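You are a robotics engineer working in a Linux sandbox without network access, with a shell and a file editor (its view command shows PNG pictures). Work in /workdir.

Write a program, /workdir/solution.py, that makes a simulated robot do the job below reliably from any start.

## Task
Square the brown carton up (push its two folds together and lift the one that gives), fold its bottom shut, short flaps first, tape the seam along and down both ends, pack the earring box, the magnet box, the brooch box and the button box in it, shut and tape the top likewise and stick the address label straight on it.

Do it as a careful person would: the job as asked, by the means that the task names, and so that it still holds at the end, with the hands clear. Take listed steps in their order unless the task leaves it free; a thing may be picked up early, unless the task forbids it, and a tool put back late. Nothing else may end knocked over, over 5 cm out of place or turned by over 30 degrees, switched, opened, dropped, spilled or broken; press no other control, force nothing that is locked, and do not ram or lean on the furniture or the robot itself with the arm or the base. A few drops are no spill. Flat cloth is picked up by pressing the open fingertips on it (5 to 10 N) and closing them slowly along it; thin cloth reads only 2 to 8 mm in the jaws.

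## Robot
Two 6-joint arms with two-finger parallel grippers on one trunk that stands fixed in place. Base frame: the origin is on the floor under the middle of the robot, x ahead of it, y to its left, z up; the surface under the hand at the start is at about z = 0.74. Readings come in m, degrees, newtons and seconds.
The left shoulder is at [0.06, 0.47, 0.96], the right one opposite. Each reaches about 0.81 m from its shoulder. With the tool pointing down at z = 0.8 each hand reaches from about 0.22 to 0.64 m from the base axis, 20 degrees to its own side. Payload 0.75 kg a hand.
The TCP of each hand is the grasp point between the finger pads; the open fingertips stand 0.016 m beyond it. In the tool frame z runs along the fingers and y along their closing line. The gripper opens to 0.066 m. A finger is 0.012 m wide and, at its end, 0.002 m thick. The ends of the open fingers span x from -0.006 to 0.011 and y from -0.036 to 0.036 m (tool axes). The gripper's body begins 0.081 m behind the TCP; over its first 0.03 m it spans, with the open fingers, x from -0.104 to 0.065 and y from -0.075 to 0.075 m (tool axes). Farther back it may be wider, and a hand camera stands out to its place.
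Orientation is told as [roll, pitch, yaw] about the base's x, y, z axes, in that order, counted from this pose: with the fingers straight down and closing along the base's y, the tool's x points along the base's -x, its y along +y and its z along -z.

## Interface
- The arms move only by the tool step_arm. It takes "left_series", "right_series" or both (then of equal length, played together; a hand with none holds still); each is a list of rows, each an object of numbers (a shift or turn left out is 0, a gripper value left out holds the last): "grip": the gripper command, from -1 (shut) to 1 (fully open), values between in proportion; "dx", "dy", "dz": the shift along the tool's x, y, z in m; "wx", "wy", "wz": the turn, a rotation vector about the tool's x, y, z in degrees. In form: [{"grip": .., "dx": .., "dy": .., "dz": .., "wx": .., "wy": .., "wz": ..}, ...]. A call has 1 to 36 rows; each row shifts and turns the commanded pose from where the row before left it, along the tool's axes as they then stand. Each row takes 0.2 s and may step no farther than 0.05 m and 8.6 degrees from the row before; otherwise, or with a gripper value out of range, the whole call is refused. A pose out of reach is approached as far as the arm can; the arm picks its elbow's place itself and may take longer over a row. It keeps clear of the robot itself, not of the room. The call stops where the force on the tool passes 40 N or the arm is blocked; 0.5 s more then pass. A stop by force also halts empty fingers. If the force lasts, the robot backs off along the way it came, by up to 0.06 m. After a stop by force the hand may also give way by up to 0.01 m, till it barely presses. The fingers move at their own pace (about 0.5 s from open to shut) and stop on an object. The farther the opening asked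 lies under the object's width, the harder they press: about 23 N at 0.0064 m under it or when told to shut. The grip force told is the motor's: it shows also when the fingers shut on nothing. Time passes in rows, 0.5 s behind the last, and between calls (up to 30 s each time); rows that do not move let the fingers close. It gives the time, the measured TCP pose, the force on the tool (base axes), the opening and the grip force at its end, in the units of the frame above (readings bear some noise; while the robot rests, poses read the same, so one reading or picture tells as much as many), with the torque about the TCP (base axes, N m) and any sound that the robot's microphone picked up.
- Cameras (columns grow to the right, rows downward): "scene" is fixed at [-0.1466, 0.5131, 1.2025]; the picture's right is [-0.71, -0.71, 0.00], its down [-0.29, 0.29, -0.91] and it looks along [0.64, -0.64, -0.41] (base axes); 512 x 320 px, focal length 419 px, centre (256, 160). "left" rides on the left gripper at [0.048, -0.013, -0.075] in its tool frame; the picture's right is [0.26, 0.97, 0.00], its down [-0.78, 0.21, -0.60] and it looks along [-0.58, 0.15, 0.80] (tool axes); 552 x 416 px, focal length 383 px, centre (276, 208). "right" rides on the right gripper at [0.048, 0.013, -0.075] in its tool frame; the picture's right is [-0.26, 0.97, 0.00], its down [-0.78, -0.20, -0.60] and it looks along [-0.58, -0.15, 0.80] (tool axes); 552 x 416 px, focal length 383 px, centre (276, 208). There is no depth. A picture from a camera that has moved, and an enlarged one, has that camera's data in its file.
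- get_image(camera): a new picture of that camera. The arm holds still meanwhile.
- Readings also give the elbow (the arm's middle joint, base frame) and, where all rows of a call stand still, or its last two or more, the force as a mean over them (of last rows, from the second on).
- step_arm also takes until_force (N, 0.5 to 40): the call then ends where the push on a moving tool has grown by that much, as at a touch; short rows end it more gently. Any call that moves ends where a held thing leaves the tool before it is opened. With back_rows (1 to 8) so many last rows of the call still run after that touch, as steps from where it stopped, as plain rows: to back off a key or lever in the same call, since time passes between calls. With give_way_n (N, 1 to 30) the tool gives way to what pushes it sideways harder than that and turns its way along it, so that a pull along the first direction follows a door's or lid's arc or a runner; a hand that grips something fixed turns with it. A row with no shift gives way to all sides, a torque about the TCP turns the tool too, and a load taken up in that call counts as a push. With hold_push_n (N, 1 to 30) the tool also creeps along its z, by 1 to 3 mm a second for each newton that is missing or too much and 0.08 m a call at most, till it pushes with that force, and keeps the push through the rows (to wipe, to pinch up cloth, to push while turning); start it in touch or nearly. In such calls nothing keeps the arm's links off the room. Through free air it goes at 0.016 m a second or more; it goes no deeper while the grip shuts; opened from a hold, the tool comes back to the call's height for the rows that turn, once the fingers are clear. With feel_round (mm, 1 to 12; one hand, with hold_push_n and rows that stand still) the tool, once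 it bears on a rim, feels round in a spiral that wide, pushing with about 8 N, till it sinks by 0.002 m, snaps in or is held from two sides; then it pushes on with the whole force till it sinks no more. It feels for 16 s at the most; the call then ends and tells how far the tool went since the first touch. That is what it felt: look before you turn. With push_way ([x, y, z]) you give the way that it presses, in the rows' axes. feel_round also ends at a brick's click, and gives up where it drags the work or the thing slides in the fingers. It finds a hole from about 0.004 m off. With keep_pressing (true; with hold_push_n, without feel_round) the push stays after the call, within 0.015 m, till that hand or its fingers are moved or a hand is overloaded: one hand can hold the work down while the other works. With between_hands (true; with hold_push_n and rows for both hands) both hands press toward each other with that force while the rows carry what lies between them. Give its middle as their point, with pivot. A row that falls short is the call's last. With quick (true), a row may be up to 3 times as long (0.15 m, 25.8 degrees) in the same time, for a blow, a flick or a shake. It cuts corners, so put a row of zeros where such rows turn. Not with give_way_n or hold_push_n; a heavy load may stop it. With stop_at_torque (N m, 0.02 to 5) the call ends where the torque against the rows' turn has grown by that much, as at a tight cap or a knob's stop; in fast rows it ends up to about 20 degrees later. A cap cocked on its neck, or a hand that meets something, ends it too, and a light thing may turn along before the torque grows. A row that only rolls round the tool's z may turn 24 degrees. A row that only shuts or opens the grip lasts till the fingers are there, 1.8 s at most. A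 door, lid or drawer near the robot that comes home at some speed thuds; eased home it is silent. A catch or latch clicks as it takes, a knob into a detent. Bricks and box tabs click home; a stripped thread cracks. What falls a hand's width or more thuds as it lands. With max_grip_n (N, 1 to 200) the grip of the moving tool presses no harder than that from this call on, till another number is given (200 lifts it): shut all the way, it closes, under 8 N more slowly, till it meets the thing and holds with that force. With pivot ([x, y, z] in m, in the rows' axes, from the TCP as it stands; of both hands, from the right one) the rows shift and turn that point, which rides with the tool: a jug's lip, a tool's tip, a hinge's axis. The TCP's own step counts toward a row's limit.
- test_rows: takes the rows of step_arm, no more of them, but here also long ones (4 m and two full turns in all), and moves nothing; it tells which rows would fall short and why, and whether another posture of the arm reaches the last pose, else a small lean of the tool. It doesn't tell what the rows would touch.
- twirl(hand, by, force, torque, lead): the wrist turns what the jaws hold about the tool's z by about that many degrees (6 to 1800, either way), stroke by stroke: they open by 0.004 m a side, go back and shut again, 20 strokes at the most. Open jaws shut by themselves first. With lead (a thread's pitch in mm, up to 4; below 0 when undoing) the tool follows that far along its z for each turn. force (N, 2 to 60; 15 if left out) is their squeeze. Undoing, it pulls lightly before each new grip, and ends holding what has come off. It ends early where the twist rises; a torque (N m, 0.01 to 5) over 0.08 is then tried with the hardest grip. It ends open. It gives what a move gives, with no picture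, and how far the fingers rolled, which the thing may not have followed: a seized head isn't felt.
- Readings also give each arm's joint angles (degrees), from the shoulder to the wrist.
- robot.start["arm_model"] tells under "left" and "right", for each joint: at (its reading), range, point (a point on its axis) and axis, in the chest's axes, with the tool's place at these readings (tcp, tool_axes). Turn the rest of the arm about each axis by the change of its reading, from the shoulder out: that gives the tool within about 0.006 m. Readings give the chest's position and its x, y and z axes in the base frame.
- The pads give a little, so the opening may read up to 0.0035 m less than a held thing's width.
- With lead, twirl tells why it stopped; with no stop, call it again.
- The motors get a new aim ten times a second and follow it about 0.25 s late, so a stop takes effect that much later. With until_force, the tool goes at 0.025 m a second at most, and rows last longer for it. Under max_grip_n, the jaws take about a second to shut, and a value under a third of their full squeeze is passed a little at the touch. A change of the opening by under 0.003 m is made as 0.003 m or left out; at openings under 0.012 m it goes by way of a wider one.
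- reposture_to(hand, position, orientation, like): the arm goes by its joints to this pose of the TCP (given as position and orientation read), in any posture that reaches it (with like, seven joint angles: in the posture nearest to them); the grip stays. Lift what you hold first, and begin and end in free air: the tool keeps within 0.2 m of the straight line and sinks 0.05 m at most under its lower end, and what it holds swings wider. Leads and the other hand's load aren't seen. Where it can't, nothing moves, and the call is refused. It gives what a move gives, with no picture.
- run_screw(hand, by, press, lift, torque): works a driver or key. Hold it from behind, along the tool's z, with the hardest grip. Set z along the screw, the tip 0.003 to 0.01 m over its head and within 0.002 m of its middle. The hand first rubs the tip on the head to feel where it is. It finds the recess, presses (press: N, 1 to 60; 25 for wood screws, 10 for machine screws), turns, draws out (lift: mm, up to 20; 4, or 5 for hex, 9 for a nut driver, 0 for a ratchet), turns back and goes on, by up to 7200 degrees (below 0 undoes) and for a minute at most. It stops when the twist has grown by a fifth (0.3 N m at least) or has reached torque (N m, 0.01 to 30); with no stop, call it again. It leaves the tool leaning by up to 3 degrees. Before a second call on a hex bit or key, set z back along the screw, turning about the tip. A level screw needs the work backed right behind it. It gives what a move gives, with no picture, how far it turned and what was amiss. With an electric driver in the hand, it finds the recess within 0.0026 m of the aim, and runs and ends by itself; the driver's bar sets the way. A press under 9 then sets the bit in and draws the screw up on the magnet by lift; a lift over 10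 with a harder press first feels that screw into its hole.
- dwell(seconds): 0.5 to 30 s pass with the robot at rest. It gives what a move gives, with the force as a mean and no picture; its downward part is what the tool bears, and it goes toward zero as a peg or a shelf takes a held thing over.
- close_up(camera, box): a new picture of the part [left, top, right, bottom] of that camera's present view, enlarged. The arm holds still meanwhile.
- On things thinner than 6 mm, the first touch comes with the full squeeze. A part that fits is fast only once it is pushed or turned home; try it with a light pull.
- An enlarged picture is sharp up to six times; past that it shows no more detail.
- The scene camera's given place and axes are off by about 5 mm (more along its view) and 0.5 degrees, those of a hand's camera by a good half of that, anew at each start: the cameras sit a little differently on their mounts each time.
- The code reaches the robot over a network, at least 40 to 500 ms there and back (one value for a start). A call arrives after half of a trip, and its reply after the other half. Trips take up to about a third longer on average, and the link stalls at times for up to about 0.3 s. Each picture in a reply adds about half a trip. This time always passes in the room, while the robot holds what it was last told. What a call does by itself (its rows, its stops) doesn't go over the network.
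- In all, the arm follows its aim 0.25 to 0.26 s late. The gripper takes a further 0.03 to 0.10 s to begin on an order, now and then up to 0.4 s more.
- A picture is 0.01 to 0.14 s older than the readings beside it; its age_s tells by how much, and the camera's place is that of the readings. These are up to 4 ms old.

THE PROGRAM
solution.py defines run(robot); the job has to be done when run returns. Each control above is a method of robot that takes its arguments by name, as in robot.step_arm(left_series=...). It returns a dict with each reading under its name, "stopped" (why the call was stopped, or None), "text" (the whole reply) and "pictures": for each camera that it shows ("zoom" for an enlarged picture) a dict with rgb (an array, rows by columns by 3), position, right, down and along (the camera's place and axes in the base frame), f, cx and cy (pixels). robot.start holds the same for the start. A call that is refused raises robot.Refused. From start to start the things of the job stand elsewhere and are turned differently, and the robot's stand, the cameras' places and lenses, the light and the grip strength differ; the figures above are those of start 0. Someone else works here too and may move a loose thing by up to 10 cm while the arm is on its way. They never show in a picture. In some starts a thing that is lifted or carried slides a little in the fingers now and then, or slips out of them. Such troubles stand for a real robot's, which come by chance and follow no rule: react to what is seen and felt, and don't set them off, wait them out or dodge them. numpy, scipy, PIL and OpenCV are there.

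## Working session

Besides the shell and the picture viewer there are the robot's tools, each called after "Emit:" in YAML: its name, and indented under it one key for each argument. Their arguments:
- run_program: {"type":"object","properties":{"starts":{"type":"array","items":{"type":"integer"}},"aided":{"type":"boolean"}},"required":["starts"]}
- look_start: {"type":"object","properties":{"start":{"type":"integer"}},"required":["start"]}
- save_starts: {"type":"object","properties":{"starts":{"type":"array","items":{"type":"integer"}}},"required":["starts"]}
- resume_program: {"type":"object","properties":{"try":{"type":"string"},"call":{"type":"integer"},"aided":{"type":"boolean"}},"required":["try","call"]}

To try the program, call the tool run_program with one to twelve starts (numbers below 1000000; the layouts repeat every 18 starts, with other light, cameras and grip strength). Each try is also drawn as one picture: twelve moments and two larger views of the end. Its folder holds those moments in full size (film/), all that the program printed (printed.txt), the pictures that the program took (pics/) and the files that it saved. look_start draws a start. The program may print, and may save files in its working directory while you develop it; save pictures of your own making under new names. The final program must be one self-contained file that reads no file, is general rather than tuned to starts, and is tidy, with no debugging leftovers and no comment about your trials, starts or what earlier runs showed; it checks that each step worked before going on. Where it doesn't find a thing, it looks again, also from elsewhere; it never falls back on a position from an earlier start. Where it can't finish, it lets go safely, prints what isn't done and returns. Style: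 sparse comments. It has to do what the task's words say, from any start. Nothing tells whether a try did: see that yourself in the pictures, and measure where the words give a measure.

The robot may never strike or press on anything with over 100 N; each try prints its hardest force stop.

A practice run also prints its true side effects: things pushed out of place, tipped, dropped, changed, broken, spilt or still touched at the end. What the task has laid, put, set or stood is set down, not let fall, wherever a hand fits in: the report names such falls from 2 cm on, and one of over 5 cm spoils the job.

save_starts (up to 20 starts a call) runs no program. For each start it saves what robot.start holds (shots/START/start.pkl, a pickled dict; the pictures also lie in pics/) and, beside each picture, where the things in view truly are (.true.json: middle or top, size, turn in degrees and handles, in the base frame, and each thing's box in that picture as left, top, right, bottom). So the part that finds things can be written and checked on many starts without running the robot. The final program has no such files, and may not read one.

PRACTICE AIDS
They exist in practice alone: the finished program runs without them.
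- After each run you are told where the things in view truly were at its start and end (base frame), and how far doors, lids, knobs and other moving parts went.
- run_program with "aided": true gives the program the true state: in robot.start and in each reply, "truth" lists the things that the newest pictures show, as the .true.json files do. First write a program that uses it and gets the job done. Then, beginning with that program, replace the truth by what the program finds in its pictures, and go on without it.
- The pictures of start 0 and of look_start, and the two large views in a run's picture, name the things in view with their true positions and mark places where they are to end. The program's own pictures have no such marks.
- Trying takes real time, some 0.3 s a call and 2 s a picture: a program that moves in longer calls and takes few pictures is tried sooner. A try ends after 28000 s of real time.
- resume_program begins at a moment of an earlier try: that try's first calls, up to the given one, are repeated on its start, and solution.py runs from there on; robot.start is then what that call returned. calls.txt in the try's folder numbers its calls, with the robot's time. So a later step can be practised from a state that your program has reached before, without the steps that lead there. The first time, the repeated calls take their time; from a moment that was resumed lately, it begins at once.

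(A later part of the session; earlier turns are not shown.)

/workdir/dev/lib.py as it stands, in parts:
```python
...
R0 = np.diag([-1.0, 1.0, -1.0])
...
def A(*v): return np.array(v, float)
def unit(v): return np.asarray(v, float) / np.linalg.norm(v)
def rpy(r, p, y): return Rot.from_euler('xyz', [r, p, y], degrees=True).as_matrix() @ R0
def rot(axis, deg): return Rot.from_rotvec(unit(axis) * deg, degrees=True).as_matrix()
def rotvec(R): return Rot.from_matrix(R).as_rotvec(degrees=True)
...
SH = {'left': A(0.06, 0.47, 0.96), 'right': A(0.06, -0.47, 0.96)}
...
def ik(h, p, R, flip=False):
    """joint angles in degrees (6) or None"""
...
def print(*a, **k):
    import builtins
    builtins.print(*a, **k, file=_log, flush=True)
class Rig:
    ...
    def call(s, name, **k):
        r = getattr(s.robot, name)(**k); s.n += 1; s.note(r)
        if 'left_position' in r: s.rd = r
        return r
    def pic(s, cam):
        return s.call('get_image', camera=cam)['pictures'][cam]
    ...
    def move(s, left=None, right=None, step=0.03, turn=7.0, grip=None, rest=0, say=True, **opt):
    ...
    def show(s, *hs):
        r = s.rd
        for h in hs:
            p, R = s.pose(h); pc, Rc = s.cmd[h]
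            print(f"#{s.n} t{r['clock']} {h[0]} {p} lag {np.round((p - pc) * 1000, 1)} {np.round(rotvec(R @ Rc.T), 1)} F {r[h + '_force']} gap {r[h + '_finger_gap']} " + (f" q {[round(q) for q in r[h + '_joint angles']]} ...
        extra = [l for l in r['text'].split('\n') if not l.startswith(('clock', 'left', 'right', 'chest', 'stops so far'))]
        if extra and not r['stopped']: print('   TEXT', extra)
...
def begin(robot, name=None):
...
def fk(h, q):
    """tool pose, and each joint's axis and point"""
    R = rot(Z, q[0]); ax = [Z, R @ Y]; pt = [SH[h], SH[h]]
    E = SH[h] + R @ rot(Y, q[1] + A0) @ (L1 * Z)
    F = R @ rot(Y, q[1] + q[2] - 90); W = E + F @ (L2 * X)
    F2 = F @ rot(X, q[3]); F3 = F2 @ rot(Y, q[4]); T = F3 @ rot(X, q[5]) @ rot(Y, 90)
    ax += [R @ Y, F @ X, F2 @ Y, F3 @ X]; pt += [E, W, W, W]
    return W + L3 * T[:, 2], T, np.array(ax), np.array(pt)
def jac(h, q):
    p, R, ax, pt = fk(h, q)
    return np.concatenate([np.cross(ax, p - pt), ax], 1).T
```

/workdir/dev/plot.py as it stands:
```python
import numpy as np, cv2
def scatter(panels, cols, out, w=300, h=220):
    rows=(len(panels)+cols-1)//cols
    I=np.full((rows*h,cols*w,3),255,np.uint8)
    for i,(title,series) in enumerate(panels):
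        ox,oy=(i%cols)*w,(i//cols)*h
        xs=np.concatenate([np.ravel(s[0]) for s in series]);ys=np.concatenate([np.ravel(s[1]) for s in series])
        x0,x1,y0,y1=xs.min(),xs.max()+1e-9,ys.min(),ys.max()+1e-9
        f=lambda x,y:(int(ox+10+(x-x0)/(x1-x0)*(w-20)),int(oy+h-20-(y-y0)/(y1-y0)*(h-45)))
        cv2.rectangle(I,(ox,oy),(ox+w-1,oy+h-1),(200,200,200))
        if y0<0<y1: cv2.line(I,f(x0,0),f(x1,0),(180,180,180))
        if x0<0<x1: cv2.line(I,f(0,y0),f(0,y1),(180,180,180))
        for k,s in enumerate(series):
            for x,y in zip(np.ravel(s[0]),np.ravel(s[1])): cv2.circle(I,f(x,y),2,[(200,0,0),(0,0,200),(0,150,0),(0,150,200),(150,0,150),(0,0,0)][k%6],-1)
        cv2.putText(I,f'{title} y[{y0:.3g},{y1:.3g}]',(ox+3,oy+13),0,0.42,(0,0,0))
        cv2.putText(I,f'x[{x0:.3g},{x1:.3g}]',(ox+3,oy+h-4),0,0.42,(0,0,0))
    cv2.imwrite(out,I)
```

View /workdir/tmp/m.png

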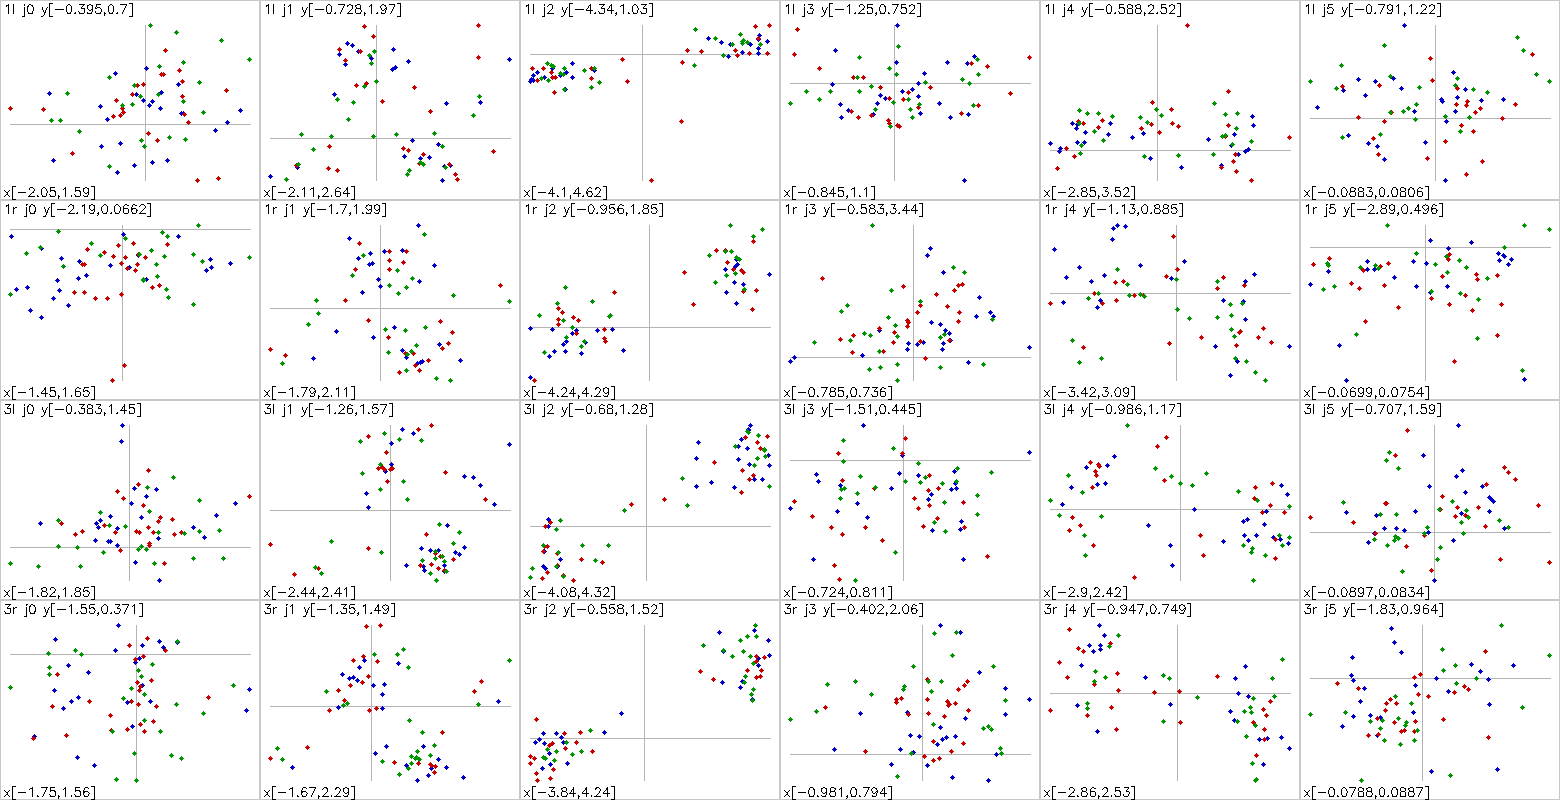

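```bash
cd /workdir; cat >> dev/lib.py <<'EOF'
def euler(R): return Rot.from_matrix(R @ R0).as_euler('xyz', degrees=True)
EOF
cat > solution.py <<'EOF'
import sys; sys.path.insert(0, '/workdir/dev')
from lib import *
def run(robot):
    g = begin(robot)
    data = []
    q0 = {}
    for h, sg in (('left', 1), ('right', -1)):
        p = A(0.38, sg * 0.17, 0.95); R = rpy(-sg * 20, 0, 0)
        r = g.call('reposture_to', hand=h, position=p.tolist(), orientation=euler(R).tolist(), like=g.rd[h + '_joint angles'])
        g.cmd[h] = (p, R); g.show(h); print(r['text'])
        q0[h] = ik(h, p, R)
    per = A(20, 28, 24, 16, 22, 18)
    for i in range(70):
        tri = 4 * np.abs((i / per - 0.25) % 1 - 0.5) - 1
        d = tri * A(2, 3, 2.5, 2, 2, 2)
        g.move(**{h: fk(h, q0[h] + d)[:2] for h in SH}, say=False)
        a = {k: v for k, v in g.rd.items() if k not in ('pictures',)}
        if i % 10 == 5: g.call('dwell', seconds=3)
        data.append((dict(g.cmd), a, {k: v for k, v in g.rd.items() if k not in ('pictures',)}))
    pickle.dump((robot.start, data), open('data.pkl', 'wb'))
EOF
```

```text
(no output)
```

Emit:
run_program:
  starts: [9]

```text
start 9: the program ran to its end; ended at 92 s after 79 calls; force stops 0; side effects: none; picture: runs/008_start9/film.png
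truly, at the start (base frame, m): earring box middle [0.388, -0.003, 0.753], turned 129.0 degrees; brown carton inside top [0.318, -0.255, 0.818], turned -67.0 degrees; magnet box middle [0.467, 0.093, 0.755], turned 174.0 degrees; brooch box middle [0.432, 0.183, 0.752], turned -158.0 degrees; button box middle [0.331, 0.109, 0.754], turned 22.0 degrees; address label middle [0.587, 0.109, 0.815], turned -109.0 degrees; brown carton left wall middle [0.346, -0.211, 0.748], turned to 2.0 degrees (shut 90.0, open 0.0); brown carton left top flap middle [0.422, -0.179, 0.748], turned to 0.0 degrees (shut 90.0, open 0.0); brown carton left bottom flap middle [0.27, -0.243, 0.748], turned to 0.0 degrees (shut 90.0, open 0.0); label feeder middle [0.612, 0.1, 0.777], turned -109.0 degrees; brown carton front bottom flap middle [0.278, -0.272, 0.742], turned to 0.0 degrees (shut 90.0, open 0.0); brown carton front top flap middle [0.437, -0.205, 0.742], turned to 0.0 degrees (shut 90.0, open 0.0); brown carton back wall middle [0.415, -0.377, 0.751], turned to 178.0 degrees (shut 90.0, open 0.0); brown carton back bottom flap middle [0.336, -0.41, 0.751], turned to 0.0 degrees (shut 90.0, open 0.0); brown carton back top flap middle [0.495, -0.343, 0.751], turned to 0.0 degrees (shut 90.0, open 0.0); brown carton right wall middle [0.427, -0.405, 0.744], turned to 2.0 degrees (shut 90.0, open 0.0)
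truly, at the end (base frame, m): brown carton middle [0.357, -0.239, 0.742], turned -67.0 degrees; earring box middle [0.388, -0.003, 0.753], turned 129.0 degrees; brown carton inside top [0.318, -0.255, 0.818], turned -67.0 degrees; magnet box middle [0.467, 0.093, 0.755], turned 174.0 degrees; brooch box middle [0.432, 0.183, 0.752], turned -158.0 degrees; button box middle [0.331, 0.109, 0.754], turned 22.0 degrees; address label middle [0.587, 0.109, 0.815], turned -109.0 degrees; brown carton left top flap middle [0.422, -0.179, 0.748], turned to 0.0 degrees (shut 90.0, open 0.0); brown carton left wall middle [0.346, -0.211, 0.748], turned to 2.0 degrees (shut 90.0, open 0.0); brown carton front top flap middle [0.437, -0.205, 0.742], turned to 0.0 degrees (shut 90.0, open 0.0); brown carton left bottom flap middle [0.27, -0.243, 0.748], turned to 0.0 degrees (shut 90.0, open 0.0); brown carton front bottom flap middle [0.278, -0.272, 0.742], turned to 0.0 degrees (shut 90.0, open 0.0); brown carton back top flap middle [0.495, -0.343, 0.751], turned to 0.0 degrees (shut 90.0, open 0.0); label feeder middle [0.612, 0.1, 0.777], turned -109.0 degrees; brown carton back wall middle [0.415, -0.377, 0.751], turned to 178.0 degrees (shut 90.0, open 0.0); toadstool stem middle [0.394, 0.416, 0.768], turned -90.0 degrees
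truly, parts that move: brown carton left wall turns from 90 (shut) to 0 (open) degrees: 2 at the start, 2 to 2 on the way, 2 at the end; brown carton left top flap turns from 90 (shut) to 0 (open) degrees: 0 at the start, 0 to 0 on the way, 0 at the end; brown carton left bottom flap turns from 90 (shut) to 0 (open) degrees: 0 at the start, 0 to 0 on the way, 0 at the end; brown carton front bottom flap turns from 90 (shut) to 0 (open) degrees: 0 at the start, 0 to 0 on the way, 0 at the end; brown carton front top flap turns from 90 (shut) to 0 (open) degrees: 0 at the start, 0 to 0 on the way, 0 at the end; brown carton back wall turns from 90 (shut) to 0 (open) degrees: 178 at the start, 178 to 178 on the way, 178 at the end; brown carton back bottom flap turns from 90 (shut) to 0 (open) degrees: 0 at the start, 0 to 0 on the way, 0 at the end; brown carton back top flap turns from 90 (shut) to 0 (open) degrees: 0 at the start, 0 to 0 on the way, 0 at the end
```

```bash
cd /workdir; grep '^#' $(dev/L)/log.txt; python3 - <<'EOF'
import sys; sys.path.insert(0,'dev')
from lib import *
from plot import scatter
from builtins import print
import subprocess
P=[]
st,D=pickle.load(open(subprocess.getoutput('dev/L')+'/data.pkl','rb'))
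for h in SH:
    qc=np.array([ik(h,*c[h]) for c,r,r2 in D]); qm=np.array([ik(h,A(*r[h+'_position']),rpy(*r[h+'_orientation'])) for c,r,r2 in D]); qm2=np.array([ik(h,A(*r[h+'_position']),rpy(*r[h+'_orientation'])) for c,r2,r in D])
    tau=np.array([jac(h,q).T@np.r_[r[h+'_force'],r[h+'_torque']] for q,(c,r,r2) in zip(qm,D)])
    up=np.r_[np.zeros((1,6)),np.diff(qc,axis=0)]>0
    for j in range(6):
        x=qc[:,j]; y=(qm-qc)[:,j]
        P.append((f'{h[0]} j{j}',[(x[up[:,j]],y[up[:,j]]),(x[~up[:,j]],y[~up[:,j]]),(x[5::10],(qm2-qc)[5::10,j])]))
    for j in range(6):
        P.append((f'tau {h[0]} j{j}',[(tau[:,j],(qm-qc)[:,j])]))
    print(np.round(np.linalg.lstsq(np.c_[qm-qc,np.ones(len(qm))],tau,rcond=None)[0].T,2))
scatter(P,6,'tmp/m.png',260,200)
EOF
```

```text
#1 t1.6 l [0.3789 0.1698 0.9341] lag [ -1.1  -0.2 -15.9] [ 1.5  1.7 -0.3] F [10.1, -7.6, -0.2] gap 0.0659  
#2 t3.1 r [ 0.379  -0.1703  0.9493] lag [-1.  -0.3 -0.7] [-0.4  0.5  0. ] F [1.9, 0.8, 4.8] gap 0.0659  
[[ 1.38  0.24 -0.6  -0.05 -0.45 -0.23 -0.05]
 [-0.36  1.    2.36  0.04  1.08  0.02 -1.59]
 [-0.49 -0.68  5.32  0.14  3.31  0.36 -1.14]
 [ 0.5   0.04  0.53  0.46  0.27  0.16 -0.26]
 [-0.03 -0.92  2.7   0.09  2.01  0.11 -0.1 ]
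 [ 0.05  0.01  0.    0.21 -0.01  0.1  -0.03]]
[[ 0.79 -0.26  0.53 -0.12  0.45  0.07  0.04]
 [-0.83  0.89  2.32 -0.45  0.81  0.76 -1.52]
 [-1.77 -0.86  4.88 -1.37  2.64  1.59 -0.98]
 [ 0.57 -0.   -0.5   0.46 -0.21 -0.05  0.21]
 [-0.43 -0.97  2.45 -0.6   1.79  0.53 -0.06]
 [ 0.01  0.   -0.01  0.15 -0.01  0.11  0.01]]
```

View /workdir/tmp/m.png

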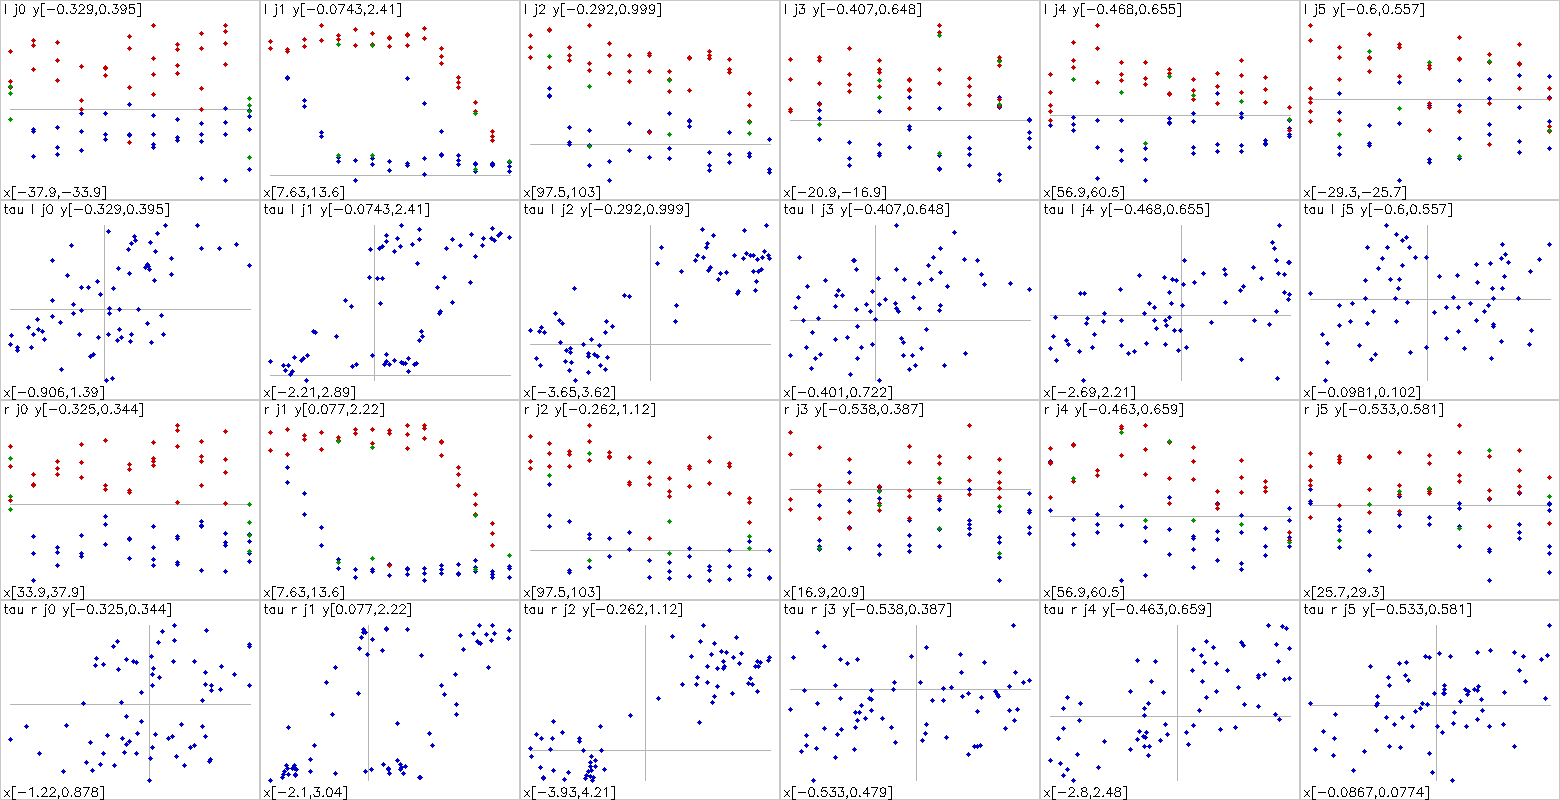

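```bash
cd /workdir; python3 - <<'EOF'
import sys; sys.path.insert(0,'dev')
from lib import *
from plot import scatter
from builtins import print
from scipy.optimize import least_squares
P=[]
for run in ['007_start1','007_start3']:
    st,data=pickle.load(open(f'runs/{run}/data.pkl','rb'))
    D=[d for d in data if isinstance(d[0],dict)]
    for h in SH:
        p0=A(*st[h+'_position']);R00=rpy(*st[h+'_orientation'])
        qm=np.array([ik(h,A(*r[h+'_position']),rpy(*r[h+'_orientation'])) for c,r in D])
        G=[]
        for q in qm:
            p,R,ax,pt=fk(h,q)
            tq=lambda j,P_: np.cross(P_-pt[j],-Z)@ax[j]
            G.append([tq(1,pt[2]),tq(1,pt[3]),tq(1,p),tq(2,pt[3]),tq(2,p),tq(3,p),tq(4,p)])
        G=np.array(G)
        def res(x,full=False):
            dR=Rot.from_rotvec(x[3:6],degrees=True).as_matrix()
            qc=np.array([ik(h,p0+x[:3]+dR@(c[h][0]-p0),dR@c[h][1]) for c,r in D])
            dq=np.diff(qm,axis=0); s=np.clip(dq/0.4,-1,1)
            lag=(qm-qc)[1:]; g=G[1:]
            ok=np.abs(dq)>0.4; ok[2::3]=False
            sag=np.stack([0*g[:,0],x[12]*g[:,0]+x[13]*g[:,1]+x[14]*(g[:,2]-g[:,1]),x[15]*g[:,3]+x[16]*(g[:,4]-g[:,3]),x[17]*g[:,5],x[18]*g[:,6],0*g[:,0]],1)
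            e=(lag-sag+s*x[6:12])
            if full: return e,ok,lag,sag,s
            return (e*ok).ravel()
        r=least_squares(res,np.zeros(19),loss='soft_l1',f_scale=0.3)
        e,ok,lag,sag,s=res(r.x,True)
        print(run,h,'off',r.x[:3]*1000,np.round(r.x[3:6],2),'o0',st[h+'_orientation'],'fric',np.round(r.x[6:12],2),'sag',np.round(r.x[12:],1),'rms',np.round([np.std(e[ok[:,j],j]) for j in range(6)],2))
        for j in (1,2,4):
            P.append((f'{h} {j}',[(sag[ok[:,j],j],lag[ok[:,j],j])]))
scatter(P,6,'tmp/m.png',260,200)
EOF
```

```text
Traceback (most recent call last):
  File "<stdin>", line 29, in <module>
  File "<stdin>", line 21, in res
ValueError: setting an array element with a sequence. The requested array has an inhomogeneous shape after 1 dimensions. The detected shape was (72,) + inhomogeneous part.
```

View /workdir/tmp/m.png

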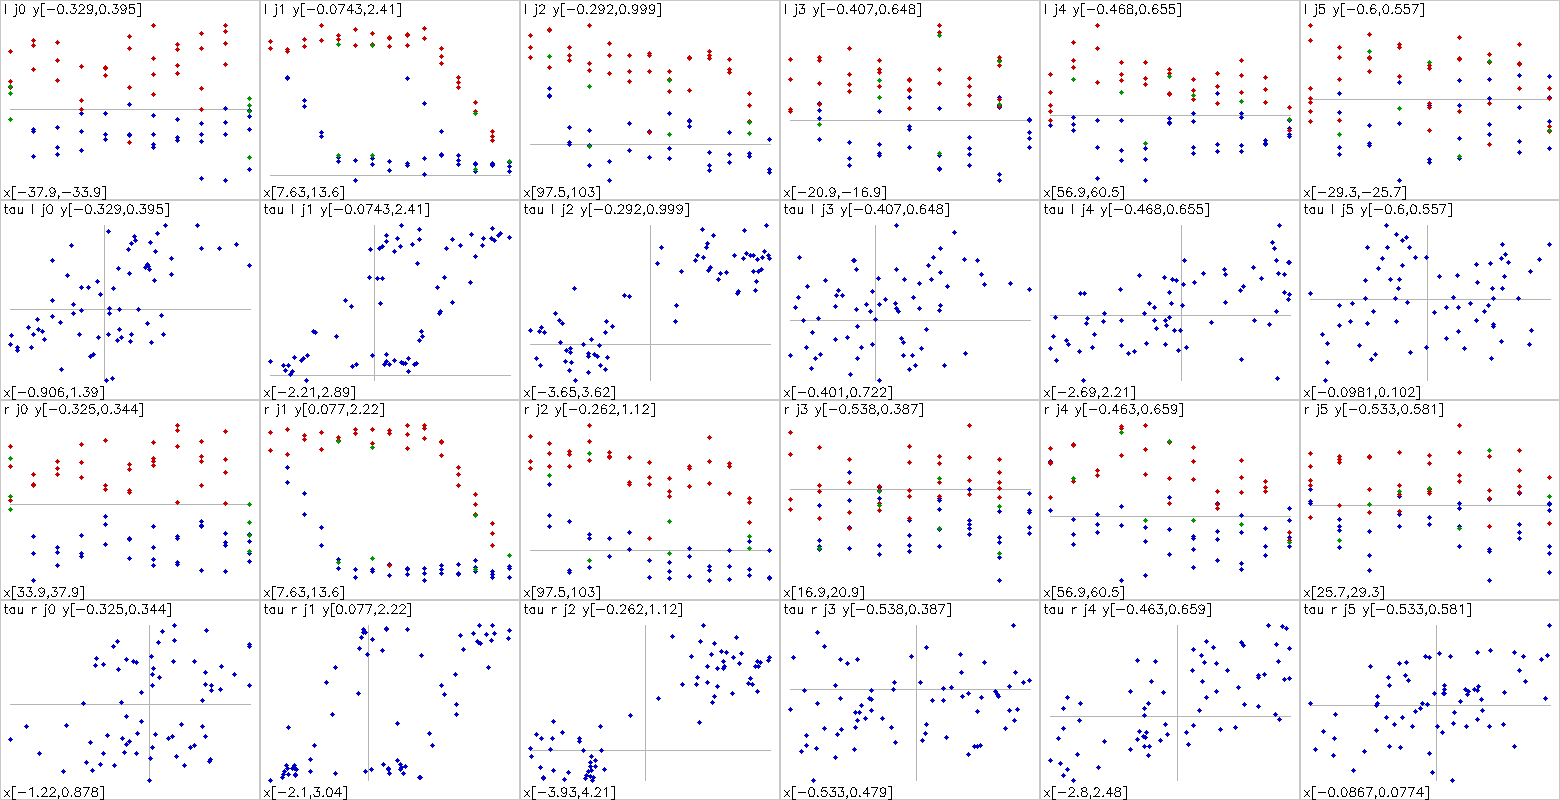

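```bash
cd /workdir; cat > solution.py <<'EOF'
import sys; sys.path.insert(0, '/workdir/dev')
from lib import *
def run(robot):
    g = begin(robot)
    rng = np.random.default_rng(int(g.rd['left_position'][0] * 1e4))
    data = []; pics = []
    for h, sg in (('left', 1), ('right', -1)):
        p = A(0.33, sg * 0.2, 1.05); R = rpy(0, 0, 0)
        r = g.call('reposture_to', hand=h, position=p.tolist(), orientation=euler(R).tolist(), like=g.rd[h + '_joint angles'])
        g.cmd[h] = (p, R)
    cam = {h: A(-0.58, 0.15 * sg, 0.8) for h, sg in (('left', 1), ('right', -1))}
    def rec(): data.append((dict(g.cmd), {k: v for k, v in g.rd.items() if k not in ('pictures',)}))
    rec()
    for i in range(26):
        goal = {}
        for h, sg in (('left', 1), ('right', -1)):
            while True:
                p = A(rng.uniform(0.28, 0.48), sg * rng.uniform(0.12, 0.36 if h == 'left' else 0.55), rng.uniform(0.9, 1.1))
                R = rpy(-sg * rng.uniform(-10, 60), rng.uniform(-35, 15), rng.uniform(-80, 80))
                q = ik(h, p, R); d = R @ cam[h]
                if q is None or d[2] > -0.3: continue
                t = p + d * (p[2] + 0.05 - 0.78) / -d[2]
                if q[2] > 30 and q[4] > 20 and abs(q[5]) < 150 and 0.42 < t[0] < 0.72 and -0.35 < t[1] < 0.22: break
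            goal[h] = (p, R)
        g.move(**goal, say=False, rest=2); rec()
        for h in SH: pics.append((h, g.pic(h), data[-1][1], data[-2][1]))
        if i % 5 == 0: pics.append(('scene', g.pic('scene'), data[-1][1], data[-2][1]))
        g.move(**{h: (g.cmd[h][0] + rng.normal(0, 0.015, 3), rot(rng.normal(size=3), 3) @ g.cmd[h][1]) for h in SH}, say=False, rest=2); rec()
    pickle.dump((robot.start, data, pics, g.truth), open('data.pkl', 'wb'))
EOF
```

```text
(no output)
```

Emit:
run_program:
  starts: [7,12]
  aided: true

```text
start 7: the program ran to its end; ended at 127 s after 112 calls; force stops 0; side effects: none; picture: runs/009_start7/film.png
truly, at the start (base frame, m): brown carton middle [0.424, -0.137, 0.742], turned -92.0 degrees; earring box middle [0.3, 0.025, 0.753], turned -105.0 degrees; brown carton inside top [0.382, -0.136, 0.818], turned -92.0 degrees; magnet box middle [0.302, 0.204, 0.755], turned 148.0 degrees; brooch box middle [0.407, 0.068, 0.752], turned -104.0 degrees; button box middle [0.398, 0.2, 0.754], turned 75.0 degrees; address label middle [0.581, 0.086, 0.815], turned -86.0 degrees; brown carton back bottom flap middle [0.332, -0.284, 0.751], turned to 0.0 degrees (shut 90.0, open 0.0); brown carton back wall middle [0.419, -0.287, 0.751], turned to 178.0 degrees (shut 90.0, open 0.0); brown carton front bottom flap middle [0.338, -0.134, 0.742], turned to 0.0 degrees (shut 90.0, open 0.0); brown carton left bottom flap middle [0.343, -0.104, 0.748], turned to 0.0 degrees (shut 90.0, open 0.0); brown carton left wall middle [0.425, -0.107, 0.748], turned to 2.0 degrees (shut 90.0, open 0.0); brown carton back top flap middle [0.505, -0.29, 0.751], turned to 0.0 degrees (shut 90.0, open 0.0); brown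 carton front top flap middle [0.51, -0.14, 0.742], turned to 0.0 degrees (shut 90.0, open 0.0); brown carton left top flap middle [0.507, -0.11, 0.748], turned to 0.0 degrees (shut 90.0, open 0.0); carton leaflet middle [0.672, -0.213, 0.873], turned -90.0 degrees
truly, at the end (base frame, m): brown carton middle [0.424, -0.137, 0.742], turned -92.0 degrees; earring box middle [0.3, 0.025, 0.753], turned -105.0 degrees; brown carton inside top [0.382, -0.136, 0.818], turned -92.0 degrees; magnet box middle [0.302, 0.204, 0.755], turned 148.0 degrees; brooch box middle [0.407, 0.068, 0.752], turned -104.0 degrees; button box middle [0.398, 0.2, 0.754], turned 75.0 degrees; address label middle [0.581, 0.086, 0.815], turned -86.0 degrees; red tape gun middle [0.426, -0.508, 0.769], turned 0.0 degrees; brown carton right wall middle [0.417, -0.318, 0.744], turned to 2.0 degrees (shut 90.0, open 0.0); brown carton back bottom flap middle [0.332, -0.284, 0.751], turned to 0.0 degrees (shut 90.0, open 0.0); brown carton back wall middle [0.419, -0.287, 0.751], turned to 178.0 degrees (shut 90.0, open 0.0); brown carton right top flap middle [0.5, -0.32, 0.744], turned to -0.0 degrees (shut 90.0, open 0.0); brown carton back top flap middle [0.505, -0.29, 0.751], turned to 0.0 degrees (shut 90.0, open 0.0); brown carton front bottom flap middle [0.338, -0.134, 0.742], turned to 0.0 degrees (shut 90.0, open 0.0); toadstool cap middle [0.46, 0.425, 0.749], turned 90.0 degrees; brown carton left bottom flap middle [0.343, -0.104, 0.748], turned to 0.0 degrees (shut 90.0, open 0.0)
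truly, parts that move: brown carton back bottom flap turns from 90 (shut) to 0 (open) degrees: 0 at the start, 0 to 0 on the way, 0 at the end; brown carton back wall turns from 90 (shut) to 0 (open) degrees: 178 at the start, 178 to 178 on the way, 178 at the end; brown carton front bottom flap turns from 90 (shut) to 0 (open) degrees: 0 at the start, 0 to 0 on the way, 0 at the end; brown carton left bottom flap turns from 90 (shut) to 0 (open) degrees: 0 at the start, 0 to 0 on the way, 0 at the end; brown carton left wall turns from 90 (shut) to 0 (open) degrees: 2 at the start, 2 to 2 on the way, 2 at the end; brown carton back top flap turns from 90 (shut) to 0 (open) degrees: 0 at the start, 0 to 0 on the way, 0 at the end; brown carton front top flap turns from 90 (shut) to 0 (open) degrees: 0 at the start, 0 to 0 on the way, 0 at the end; brown carton left top flap turns from 90 (shut) to 0 (open) degrees: 0 at the start, 0 to 0 on the way, 0 at the end

start 12: the program ran to its end; ended at 117 s after 112 calls; force stops 0; side effects: none; picture: runs/009_start12/film.png
truly, at the start (base frame, m): brown carton middle [0.374, -0.123, 0.742], turned -82.0 degrees; earring box middle [0.315, 0.07, 0.753], turned -178.0 degrees; brown carton inside top [0.333, -0.129, 0.818], turned -82.0 degrees; magnet box middle [0.425, 0.1, 0.755], turned -18.0 degrees; brooch box middle [0.524, 0.059, 0.752], turned -79.0 degrees; button box middle [0.386, 0.204, 0.754], turned -86.0 degrees; address label middle [0.551, 0.201, 0.815], turned -105.0 degrees; brown carton back wall middle [0.394, -0.272, 0.751], turned to 178.0 degrees (shut 90.0, open 0.0); brown carton left wall middle [0.37, -0.093, 0.748], turned to 2.0 degrees (shut 90.0, open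 0.0); brown carton back bottom flap middle [0.309, -0.283, 0.751], turned to 0.0 degrees (shut 90.0, open 0.0); brown carton front bottom flap middle [0.289, -0.135, 0.742], turned to 0.0 degrees (shut 90.0, open 0.0); brown carton left bottom flap middle [0.289, -0.104, 0.748], turned to 0.0 degrees (shut 90.0, open 0.0); brown carton back top flap middle [0.48, -0.26, 0.751], turned to 0.0 degrees (shut 90.0, open 0.0); brown carton front top flap middle [0.46, -0.112, 0.742], turned to 0.0 degrees (shut 90.0, open 0.0); brown carton left top flap middle [0.452, -0.082, 0.748], turned to 0.0 degrees (shut 90.0, open 0.0); carton leaflet middle [0.7, -0.11, 0.873], turned -93.0 degrees
truly, at the end (base frame, m): brown carton middle [0.374, -0.123, 0.742], turned -82.0 degrees; earring box middle [0.315, 0.07, 0.753], turned -178.0 degrees; brown carton inside top [0.333, -0.129, 0.818], turned -82.0 degrees; magnet box middle [0.425, 0.1, 0.755], turned -18.0 degrees; brooch box middle [0.524, 0.059, 0.752], turned -79.0 degrees; button box middle [0.386, 0.204, 0.754], turned -86.0 degrees; address label middle [0.551, 0.201, 0.815], turned -105.0 degrees; label feeder middle [0.577, 0.194, 0.777], turned -105.0 degrees; brown carton right bottom flap middle [0.316, -0.313, 0.744], turned to -0.0 degrees (shut 90.0, open 0.0); red tape gun middle [0.512, -0.533, 0.769], turned 14.0 degrees; brown carton left wall middle [0.37, -0.093, 0.748], turned to 2.0 degrees (shut 90.0, open 0.0); brown carton back bottom flap middle [0.309, -0.283, 0.751], turned to 0.0 degrees (shut 90.0, open 0.0); brown carton right wall middle [0.398, -0.302, 0.744], turned to 2.0 degrees (shut 90.0, open 0.0); brown carton left top flap middle [0.452, -0.082, 0.748], turned to 0.0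 degrees (shut 90.0, open 0.0); brown carton left bottom flap middle [0.289, -0.104, 0.748], turned to 0.0 degrees (shut 90.0, open 0.0); brown carton back wall middle [0.394, -0.272, 0.751], turned to 178.0 degrees (shut 90.0, open 0.0)
truly, parts that move: brown carton back wall turns from 90 (shut) to 0 (open) degrees: 178 at the start, 178 to 178 on the way, 178 at the end; brown carton left wall turns from 90 (shut) to 0 (open) degrees: 2 at the start, 2 to 2 on the way, 2 at the end; brown carton back bottom flap turns from 90 (shut) to 0 (open) degrees: 0 at the start, 0 to 0 on the way, 0 at the end; brown carton front bottom flap turns from 90 (shut) to 0 (open) degrees: 0 at the start, 0 to 0 on the way, 0 at the end; brown carton left bottom flap turns from 90 (shut) to 0 (open) degrees: 0 at the start, 0 to 0 on the way, 0 at the end; brown carton back top flap turns from 90 (shut) to 0 (open) degrees: 0 at the start, 0 to 0 on the way, 0 at the end; brown carton front top flap turns from 90 (shut) to 0 (open) degrees: 0 at the start, 0 to 0 on the way, 0 at the end; brown carton left top flap turns from 90 (shut) to 0 (open) degrees: 0 at the start, 0 to 0 on the way, 0 at the end
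```

```bash
cd /workdir; python3 - <<'EOF'
import sys; sys.path.insert(0,'dev')
from lib import *
from plot import scatter
from builtins import print
P=[]
for run in ['009_start7','009_start12']:
    st,D,pics,T=pickle.load(open(f'runs/{run}/data.pkl','rb'))
    for h in SH:
        qm=np.array([ik(h,A(*r[h+'_position']),rpy(*r[h+'_orientation'])) for c,r in D]); qc=np.array([(lambda q:q if q is not None else np.zeros(6))(ik(h,*c[h])) for c,r in D])
        G=[]
        for q in qm:
            p,R,ax,pt=fk(h,q)
            tq=lambda j,P_: np.cross(P_-pt[j],-Z)@ax[j]
            cg=p-0.11*R[:,2]
            G.append([0,0.4*tq(1,pt[2])+0.6*tq(1,pt[3])+0.7*tq(1,cg),0.4*tq(2,pt[3])+0.7*tq(2,cg),0.7*tq(3,cg),0.7*tq(4,cg),tq(5,p-0.03*R[:,0])])
        G=np.array(G)[1:]; dq=np.diff(qm,axis=0); lag=(qm-qc)[1:]
        out=[]
        for j in range(6):
            ok=(np.abs(dq[:,j])>1.0)&(np.abs(lag[:,j])<5); s=np.sign(dq[ok,j])
            M=np.c_[np.ones(ok.sum()),G[ok,j],s,s*np.abs(G[ok,j])]
            x=np.linalg.lstsq(M,lag[ok,j],rcond=None)[0]
            print(run,h,j,np.round(x,2),'rms',np.round(np.std(M@x-lag[ok,j]),2))
            P.append((f'{h} {j}',[(G[ok,j][s>0],lag[ok,j][s>0]),(G[ok,j][s<0],lag[ok,j][s<0])]))
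scatter(P,6,'tmp/m.png',240,170)
EOF
```

```text
009_start7 left 0 [ 0.11  0.   -0.15  0.  ] rms 0.13
009_start7 left 1 [ 0.12  1.64 -0.35 -0.95] rms 0.25
009_start7 left 2 [ 0.99 -1.71  0.72 -3.7 ] rms 0.25
009_start7 left 3 [-0.11  6.71 -0.18  2.24] rms 0.19
009_start7 left 4 [-0.03  4.54 -0.13 -2.16] rms 0.25
009_start7 left 5 [ 0.1   8.13 -0.22  8.61] rms 0.26
009_start7 right 0 [ 0.02  0.   -0.15  0.  ] rms 0.19
009_start7 right 1 [-0.02  1.4  -0.42 -0.37] rms 0.59
009_start7 right 2 [ 0.37  0.4   0.31 -1.81] rms 0.33
009_start7 right 3 [ 0.06 11.01 -0.14 -0.05] rms 0.21
009_start7 right 4 [-0.15  5.86 -0.11  1.15] rms 0.23
009_start7 right 5 [ 0.06 13.12 -0.27 -0.25] rms 0.25
009_start12 left 0 [ 0.1   0.   -0.18  0.  ] rms 0.12
009_start12 left 1 [ 0.31  0.94 -1.01  0.69] rms 0.46
009_start12 left 2 [-0.17  1.81 -0.75  1.23] rms 0.23
009_start12 left 3 [-0.3  11.85 -0.15 -1.45] rms 0.2
009_start12 left 4 [ 0.05  1.11 -0.14 -0.47] rms 0.26
009_start12 left 5 [ 0.2  12.74 -0.25  5.84] rms 0.18
009_start12 right 0 [ 0.01  0.   -0.15  0.  ] rms 0.11
009_start12 right 1 [-0.07  1.56 -0.01 -1.22] rms 0.56
009_start12 right 2 [ 0.21  0.82  0.71 -4.02] rms 0.27
009_start12 right 3 [ 0.11 10.74 -0.12  0.44] rms 0.19
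009_start12 right 4 [-0.06  7.48 -0.39 10.66] rms 0.24
009_start12 right 5 [-0.25 16.57 -0.27  6.03] rms 0.21
```

```bash
cd /workdir; cat > dev/ba0.py <<'EOF'
import sys; sys.path.insert(0,'/workdir/dev')
from lib import *
from builtins import print
import cv2
from scipy.sparse import lil_matrix, coo_matrix
from scipy.sparse.linalg import spsolve
run=sys.argv[1]
st,D,pics,T=pickle.load(open(f'/workdir/runs/{run}/data.pkl','rb'))
pics=[p for p in pics if p[0]!='scene']
masks={}
for h in SH:
    S=np.array([cv2.cvtColor(p[1]['rgb'],cv2.COLOR_RGB2GRAY) for p in pics if p[0]==h])
    m=(np.percentile(S,90,axis=0)<np.percentile(S,60)*0.6).astype(np.uint8)
    masks[h]=255-255*cv2.dilate(m,np.ones((11,11),np.uint8))
sift=cv2.SIFT_create(contrastThreshold=0.01)
F=[]
for h,c,rd,rp in pics:
    k,d=sift.detectAndCompute(cv2.cvtColor(c['rgb'],cv2.COLOR_RGB2GRAY),masks[h])
    d=np.sqrt(d/(d.sum(1,keepdims=True)+1e-9))
    F.append((np.array([x.pt for x in k])+0.5,d))
print([len(f[0]) for f in F])
Rs=np.array([np.stack([c['right'],c['down'],c['along']],1) for h,c,_,_ in pics]); Rs=Rot.from_matrix(Rs).as_matrix(); Ps=np.array([c['position'] for h,c,_,_ in pics])
f=383.2; cc=A(276,208)
par={}
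def find(a):
    while par.setdefault(a,a)!=a: a=par[a]
    return a
bf=cv2.BFMatcher()
n=len(pics)
for i in range(n):
    for j in range(i+1,n):
        m=[a for a,b in bf.knnMatch(F[i][1],F[j][1],k=2) if a.distance<0.75*b.distance]
        if len(m)<12: continue
        a=np.array([x.queryIdx for x in m]);b=np.array([x.trainIdx for x in m])
        E,ok=cv2.findEssentialMat((F[i][0][a]-cc)/f,(F[j][0][b]-cc)/f,np.eye(3),cv2.RANSAC,0.999,1.0/f)
        if ok is None or ok.sum()<14: continue
        for x,y in zip(a[ok[:,0]>0],b[ok[:,0]>0]): par[find((i,x))]=find((j,y))
tr={}
for k in list(par): tr.setdefault(find(k),[]).append(k)
tracks=[t for t in tr.values() if len(t)>=3 and len({i for i,_ in t})==len(t)]
Xs=[];obs=[]
for t in tracks:
    M=np.zeros((3,3));b=np.zeros(3)
    for i,x in t:
        r=unit(Rs[i]@np.r_[(F[i][0][x]-cc)/f,1]);Q=np.eye(3)-np.outer(r,r);M+=Q;b+=Q@Ps[i]
    if np.linalg.eigvalsh(M)[0]<0.03: continue
    x3=np.linalg.solve(M,b)
    if not(0.65<x3[2]<1.1 and 0.2<x3[0]<0.95): continue
    obs+=[(i,len(Xs),*F[i][0][x]) for i,x in t];Xs.append(x3)
Xs=np.array(Xs);obs=np.array(obs);ci=obs[:,0].astype(int);pi=obs[:,1].astype(int);uv=obs[:,2:]
print(len(Xs),len(obs),np.bincount(ci,minlength=n))
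R=Rs.copy();P=Ps.copy()
for it in range(40):
    d=Xs[pi]-P[ci];xc=np.einsum('nji,nj->ni',R[ci],d)
    e=cc+f*xc[:,:2]/xc[:,2:]-uv;en=np.linalg.norm(e,axis=1)
    s=max(0.7,20*0.8**it);w=1/np.sqrt(1+(en/s)**2)/s*(xc[:,2]>0.03)
    if it>25: w*=en<3
    Jp=np.zeros((len(ci),2,3));Jp[:,0,0]=Jp[:,1,1]=f/xc[:,2];Jp[:,:,2]=-f*xc[:,:2]/xc[:,2:]**2
    JX=np.einsum('nij,nkj->nik',Jp,R[ci]);JR=np.cross(JX,d[:,None,:])
    J=np.concatenate([-JX,JR,JX],2)*w[:,None,None]
    cols=np.concatenate([ci[:,None]*6+np.arange(6),6*n+pi[:,None]*3+np.arange(3)],1)
    N=6*n+3*len(Xs)
    Jm=coo_matrix((J.ravel(),(np.repeat(np.arange(2*len(ci)),9),np.repeat(cols[:,None,:],2,1).ravel())),(2*len(ci),N)).tocsr()
    pw=np.r_[np.tile([1/0.02**2]*3+[1/0.1**2]*3,n),np.full(3*len(Xs),1.0)]
    pe=np.r_[np.c_[P-Ps,Rot.from_matrix(R@Rs.transpose(0,2,1)).as_rotvec()].ravel(),np.zeros(3*len(Xs))]
    from scipy.sparse import diags
    dx=spsolve((Jm.T@Jm+diags(pw)).tocsc(),-(Jm.T@(e*w[:,None]).ravel()+pw*pe))
    dc=dx[:6*n].reshape(n,6);P+=dc[:,:3];R=Rot.from_rotvec(dc[:,3:]).as_matrix()@R;Xs+=dx[6*n:].reshape(-1,3)
print('median',np.median(en),'inl',(en<1.5).mean(),np.bincount(ci[en<1.5],minlength=n))
pickle.dump((R,P,Rs,Ps,Xs,np.bincount(ci[en<1.5],minlength=n),[(h,rd,rp) for h,c,rd,rp in pics]),open(f'/workdir/tmp/ba_{run}.pkl','wb'))
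for i in range(0,16): print(pics[i][0],np.round((P[i]-Ps[i])*1000,1),np.round(rotvec(Rs[i].T@R[i]),2))
EOF
time python3 dev/ba0.py 009_start7; python3 dev/ba0.py 009_start12 | head -8
```

```text
[534, 320, 515, 539, 335, 270, 350, 502, 522, 531, 624, 458, 516, 469, 565, 470, 522, 224, 481, 200, 323, 500, 351, 312, 392, 453, 555, 324, 500, 485, 449, 546, 584, 468, 460, 444, 440, 461, 314, 406, 560, 512, 365, 653, 440, 537, 665, 345, 411, 465, 545, 483]
781 4314 [ 90  45  94  68  44  57  43 107  97 109 112 119 117  79 137  69  61   3  85  41  70 121  69  63  52 132  99  35  92  89 108  74 130  91  90 111 103  75  22  46 105  74  49 118  54 107 147  86  69
  90 112  54]
median 0.2670916064122054 inl 0.8766805748725082 [ 72  40  75  60  41  52  31 101  87  97  91 104  97  73 122  58  50   3  74  35  56 108  60  57  49 118  87  30  71  82 102  70 121  81  82 101  91  66  20  43  91  57  39 108  39  92 132  73  61
  80 105  47]
left [-11.1   3.4   1.8] [-0.46 -3.12  0.96]
right [ 8.1  0.4 -3. ] [ 1.43 -2.84  5.93]
left [-1.9  2.4  1.2] [-1.07 -0.31  0.8 ]
right [ 0.9 -5.6 -2. ] [ 0.12 -1.88  5.2 ]
left [-12.3  -0.   -1.4] [-1.79 -2.58  0.68]
right [12.5  0.9  2.7] [ 3.11 -3.11  5.67]
left [-3.6  3.6  6.9] [-0.13 -2.58  0.5 ]
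right [ 1.6 -8.   3.7] [ 1.2  -2.06  3.24]
left [-11.9  -2.   -4.7] [-1.76 -3.52  1.06]
right [ 2.  -2.3 -2. ] [ 1.02 -1.92  4.99]
left [-7.3  4.4  3.7] [-1.93 -4.45  2.17]
right [10.6 -0.3  6.3] [ 2.39 -0.17  4.71]
left [-2.6  3.4  3.2] [-2.38 -3.65  1.35]
right [ 3.8 -5.7 -5.4] [ 0.63 -4.68  4.21]
left [-7.6 -0.9 -5.5] [-1.04 -1.08  0.91]
right [3.5 5.4 0.1] [-0.97 -0.45  3.9 ]
[1263, 730, 1253, 1132, 1005, 1174, 1054, 1199, 1079, 1195, 1170, 781, 1052, 888, 819, 971, 756, 795, 1228, 857, 1098, 764, 859, 944, 1277, 1196, 1315, 978, 1386, 1253, 1295, 770, 1032, 1007, 879, 886, 1066, 857, 1375, 933, 597, 1056, 1320, 928, 1011, 876, 992, 1136, 1439, 787, 926, 1027]
1079 6430 [280  57 223 129 166  72 211  89 232  74 229  17 118  40 126  59  93   4 204  44 199   7 173   0 219  81 268 143 284 102 292  66 119  48 176  42 138  50 239  23  47  48 222  39 198  69  75  74 332
  33 122  35]
median 0.328878289552455 inl 0.8752721617418352 [256  50 194 108 135  56 186  75 202  61 204  14  99  32 110  45  86   3 185  38 186   4 161   0 196  65 239 116 249  88 270  54  99  37 156  28 128  38 206  21  43  35 212  32 172  59  66  66 302
  23 108  30]
left [-2.5  0.2 -1. ] [-0.84  0.04 -1.78]
right [ 6.1 -0.5  0.7] [-2.65 -0.23  3.94]
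left [-2.6  0.6 -1.6] [-1.36  0.53 -1.29]
real	0m40.108s
user	0m41.108s
sys	0m1.550s
```

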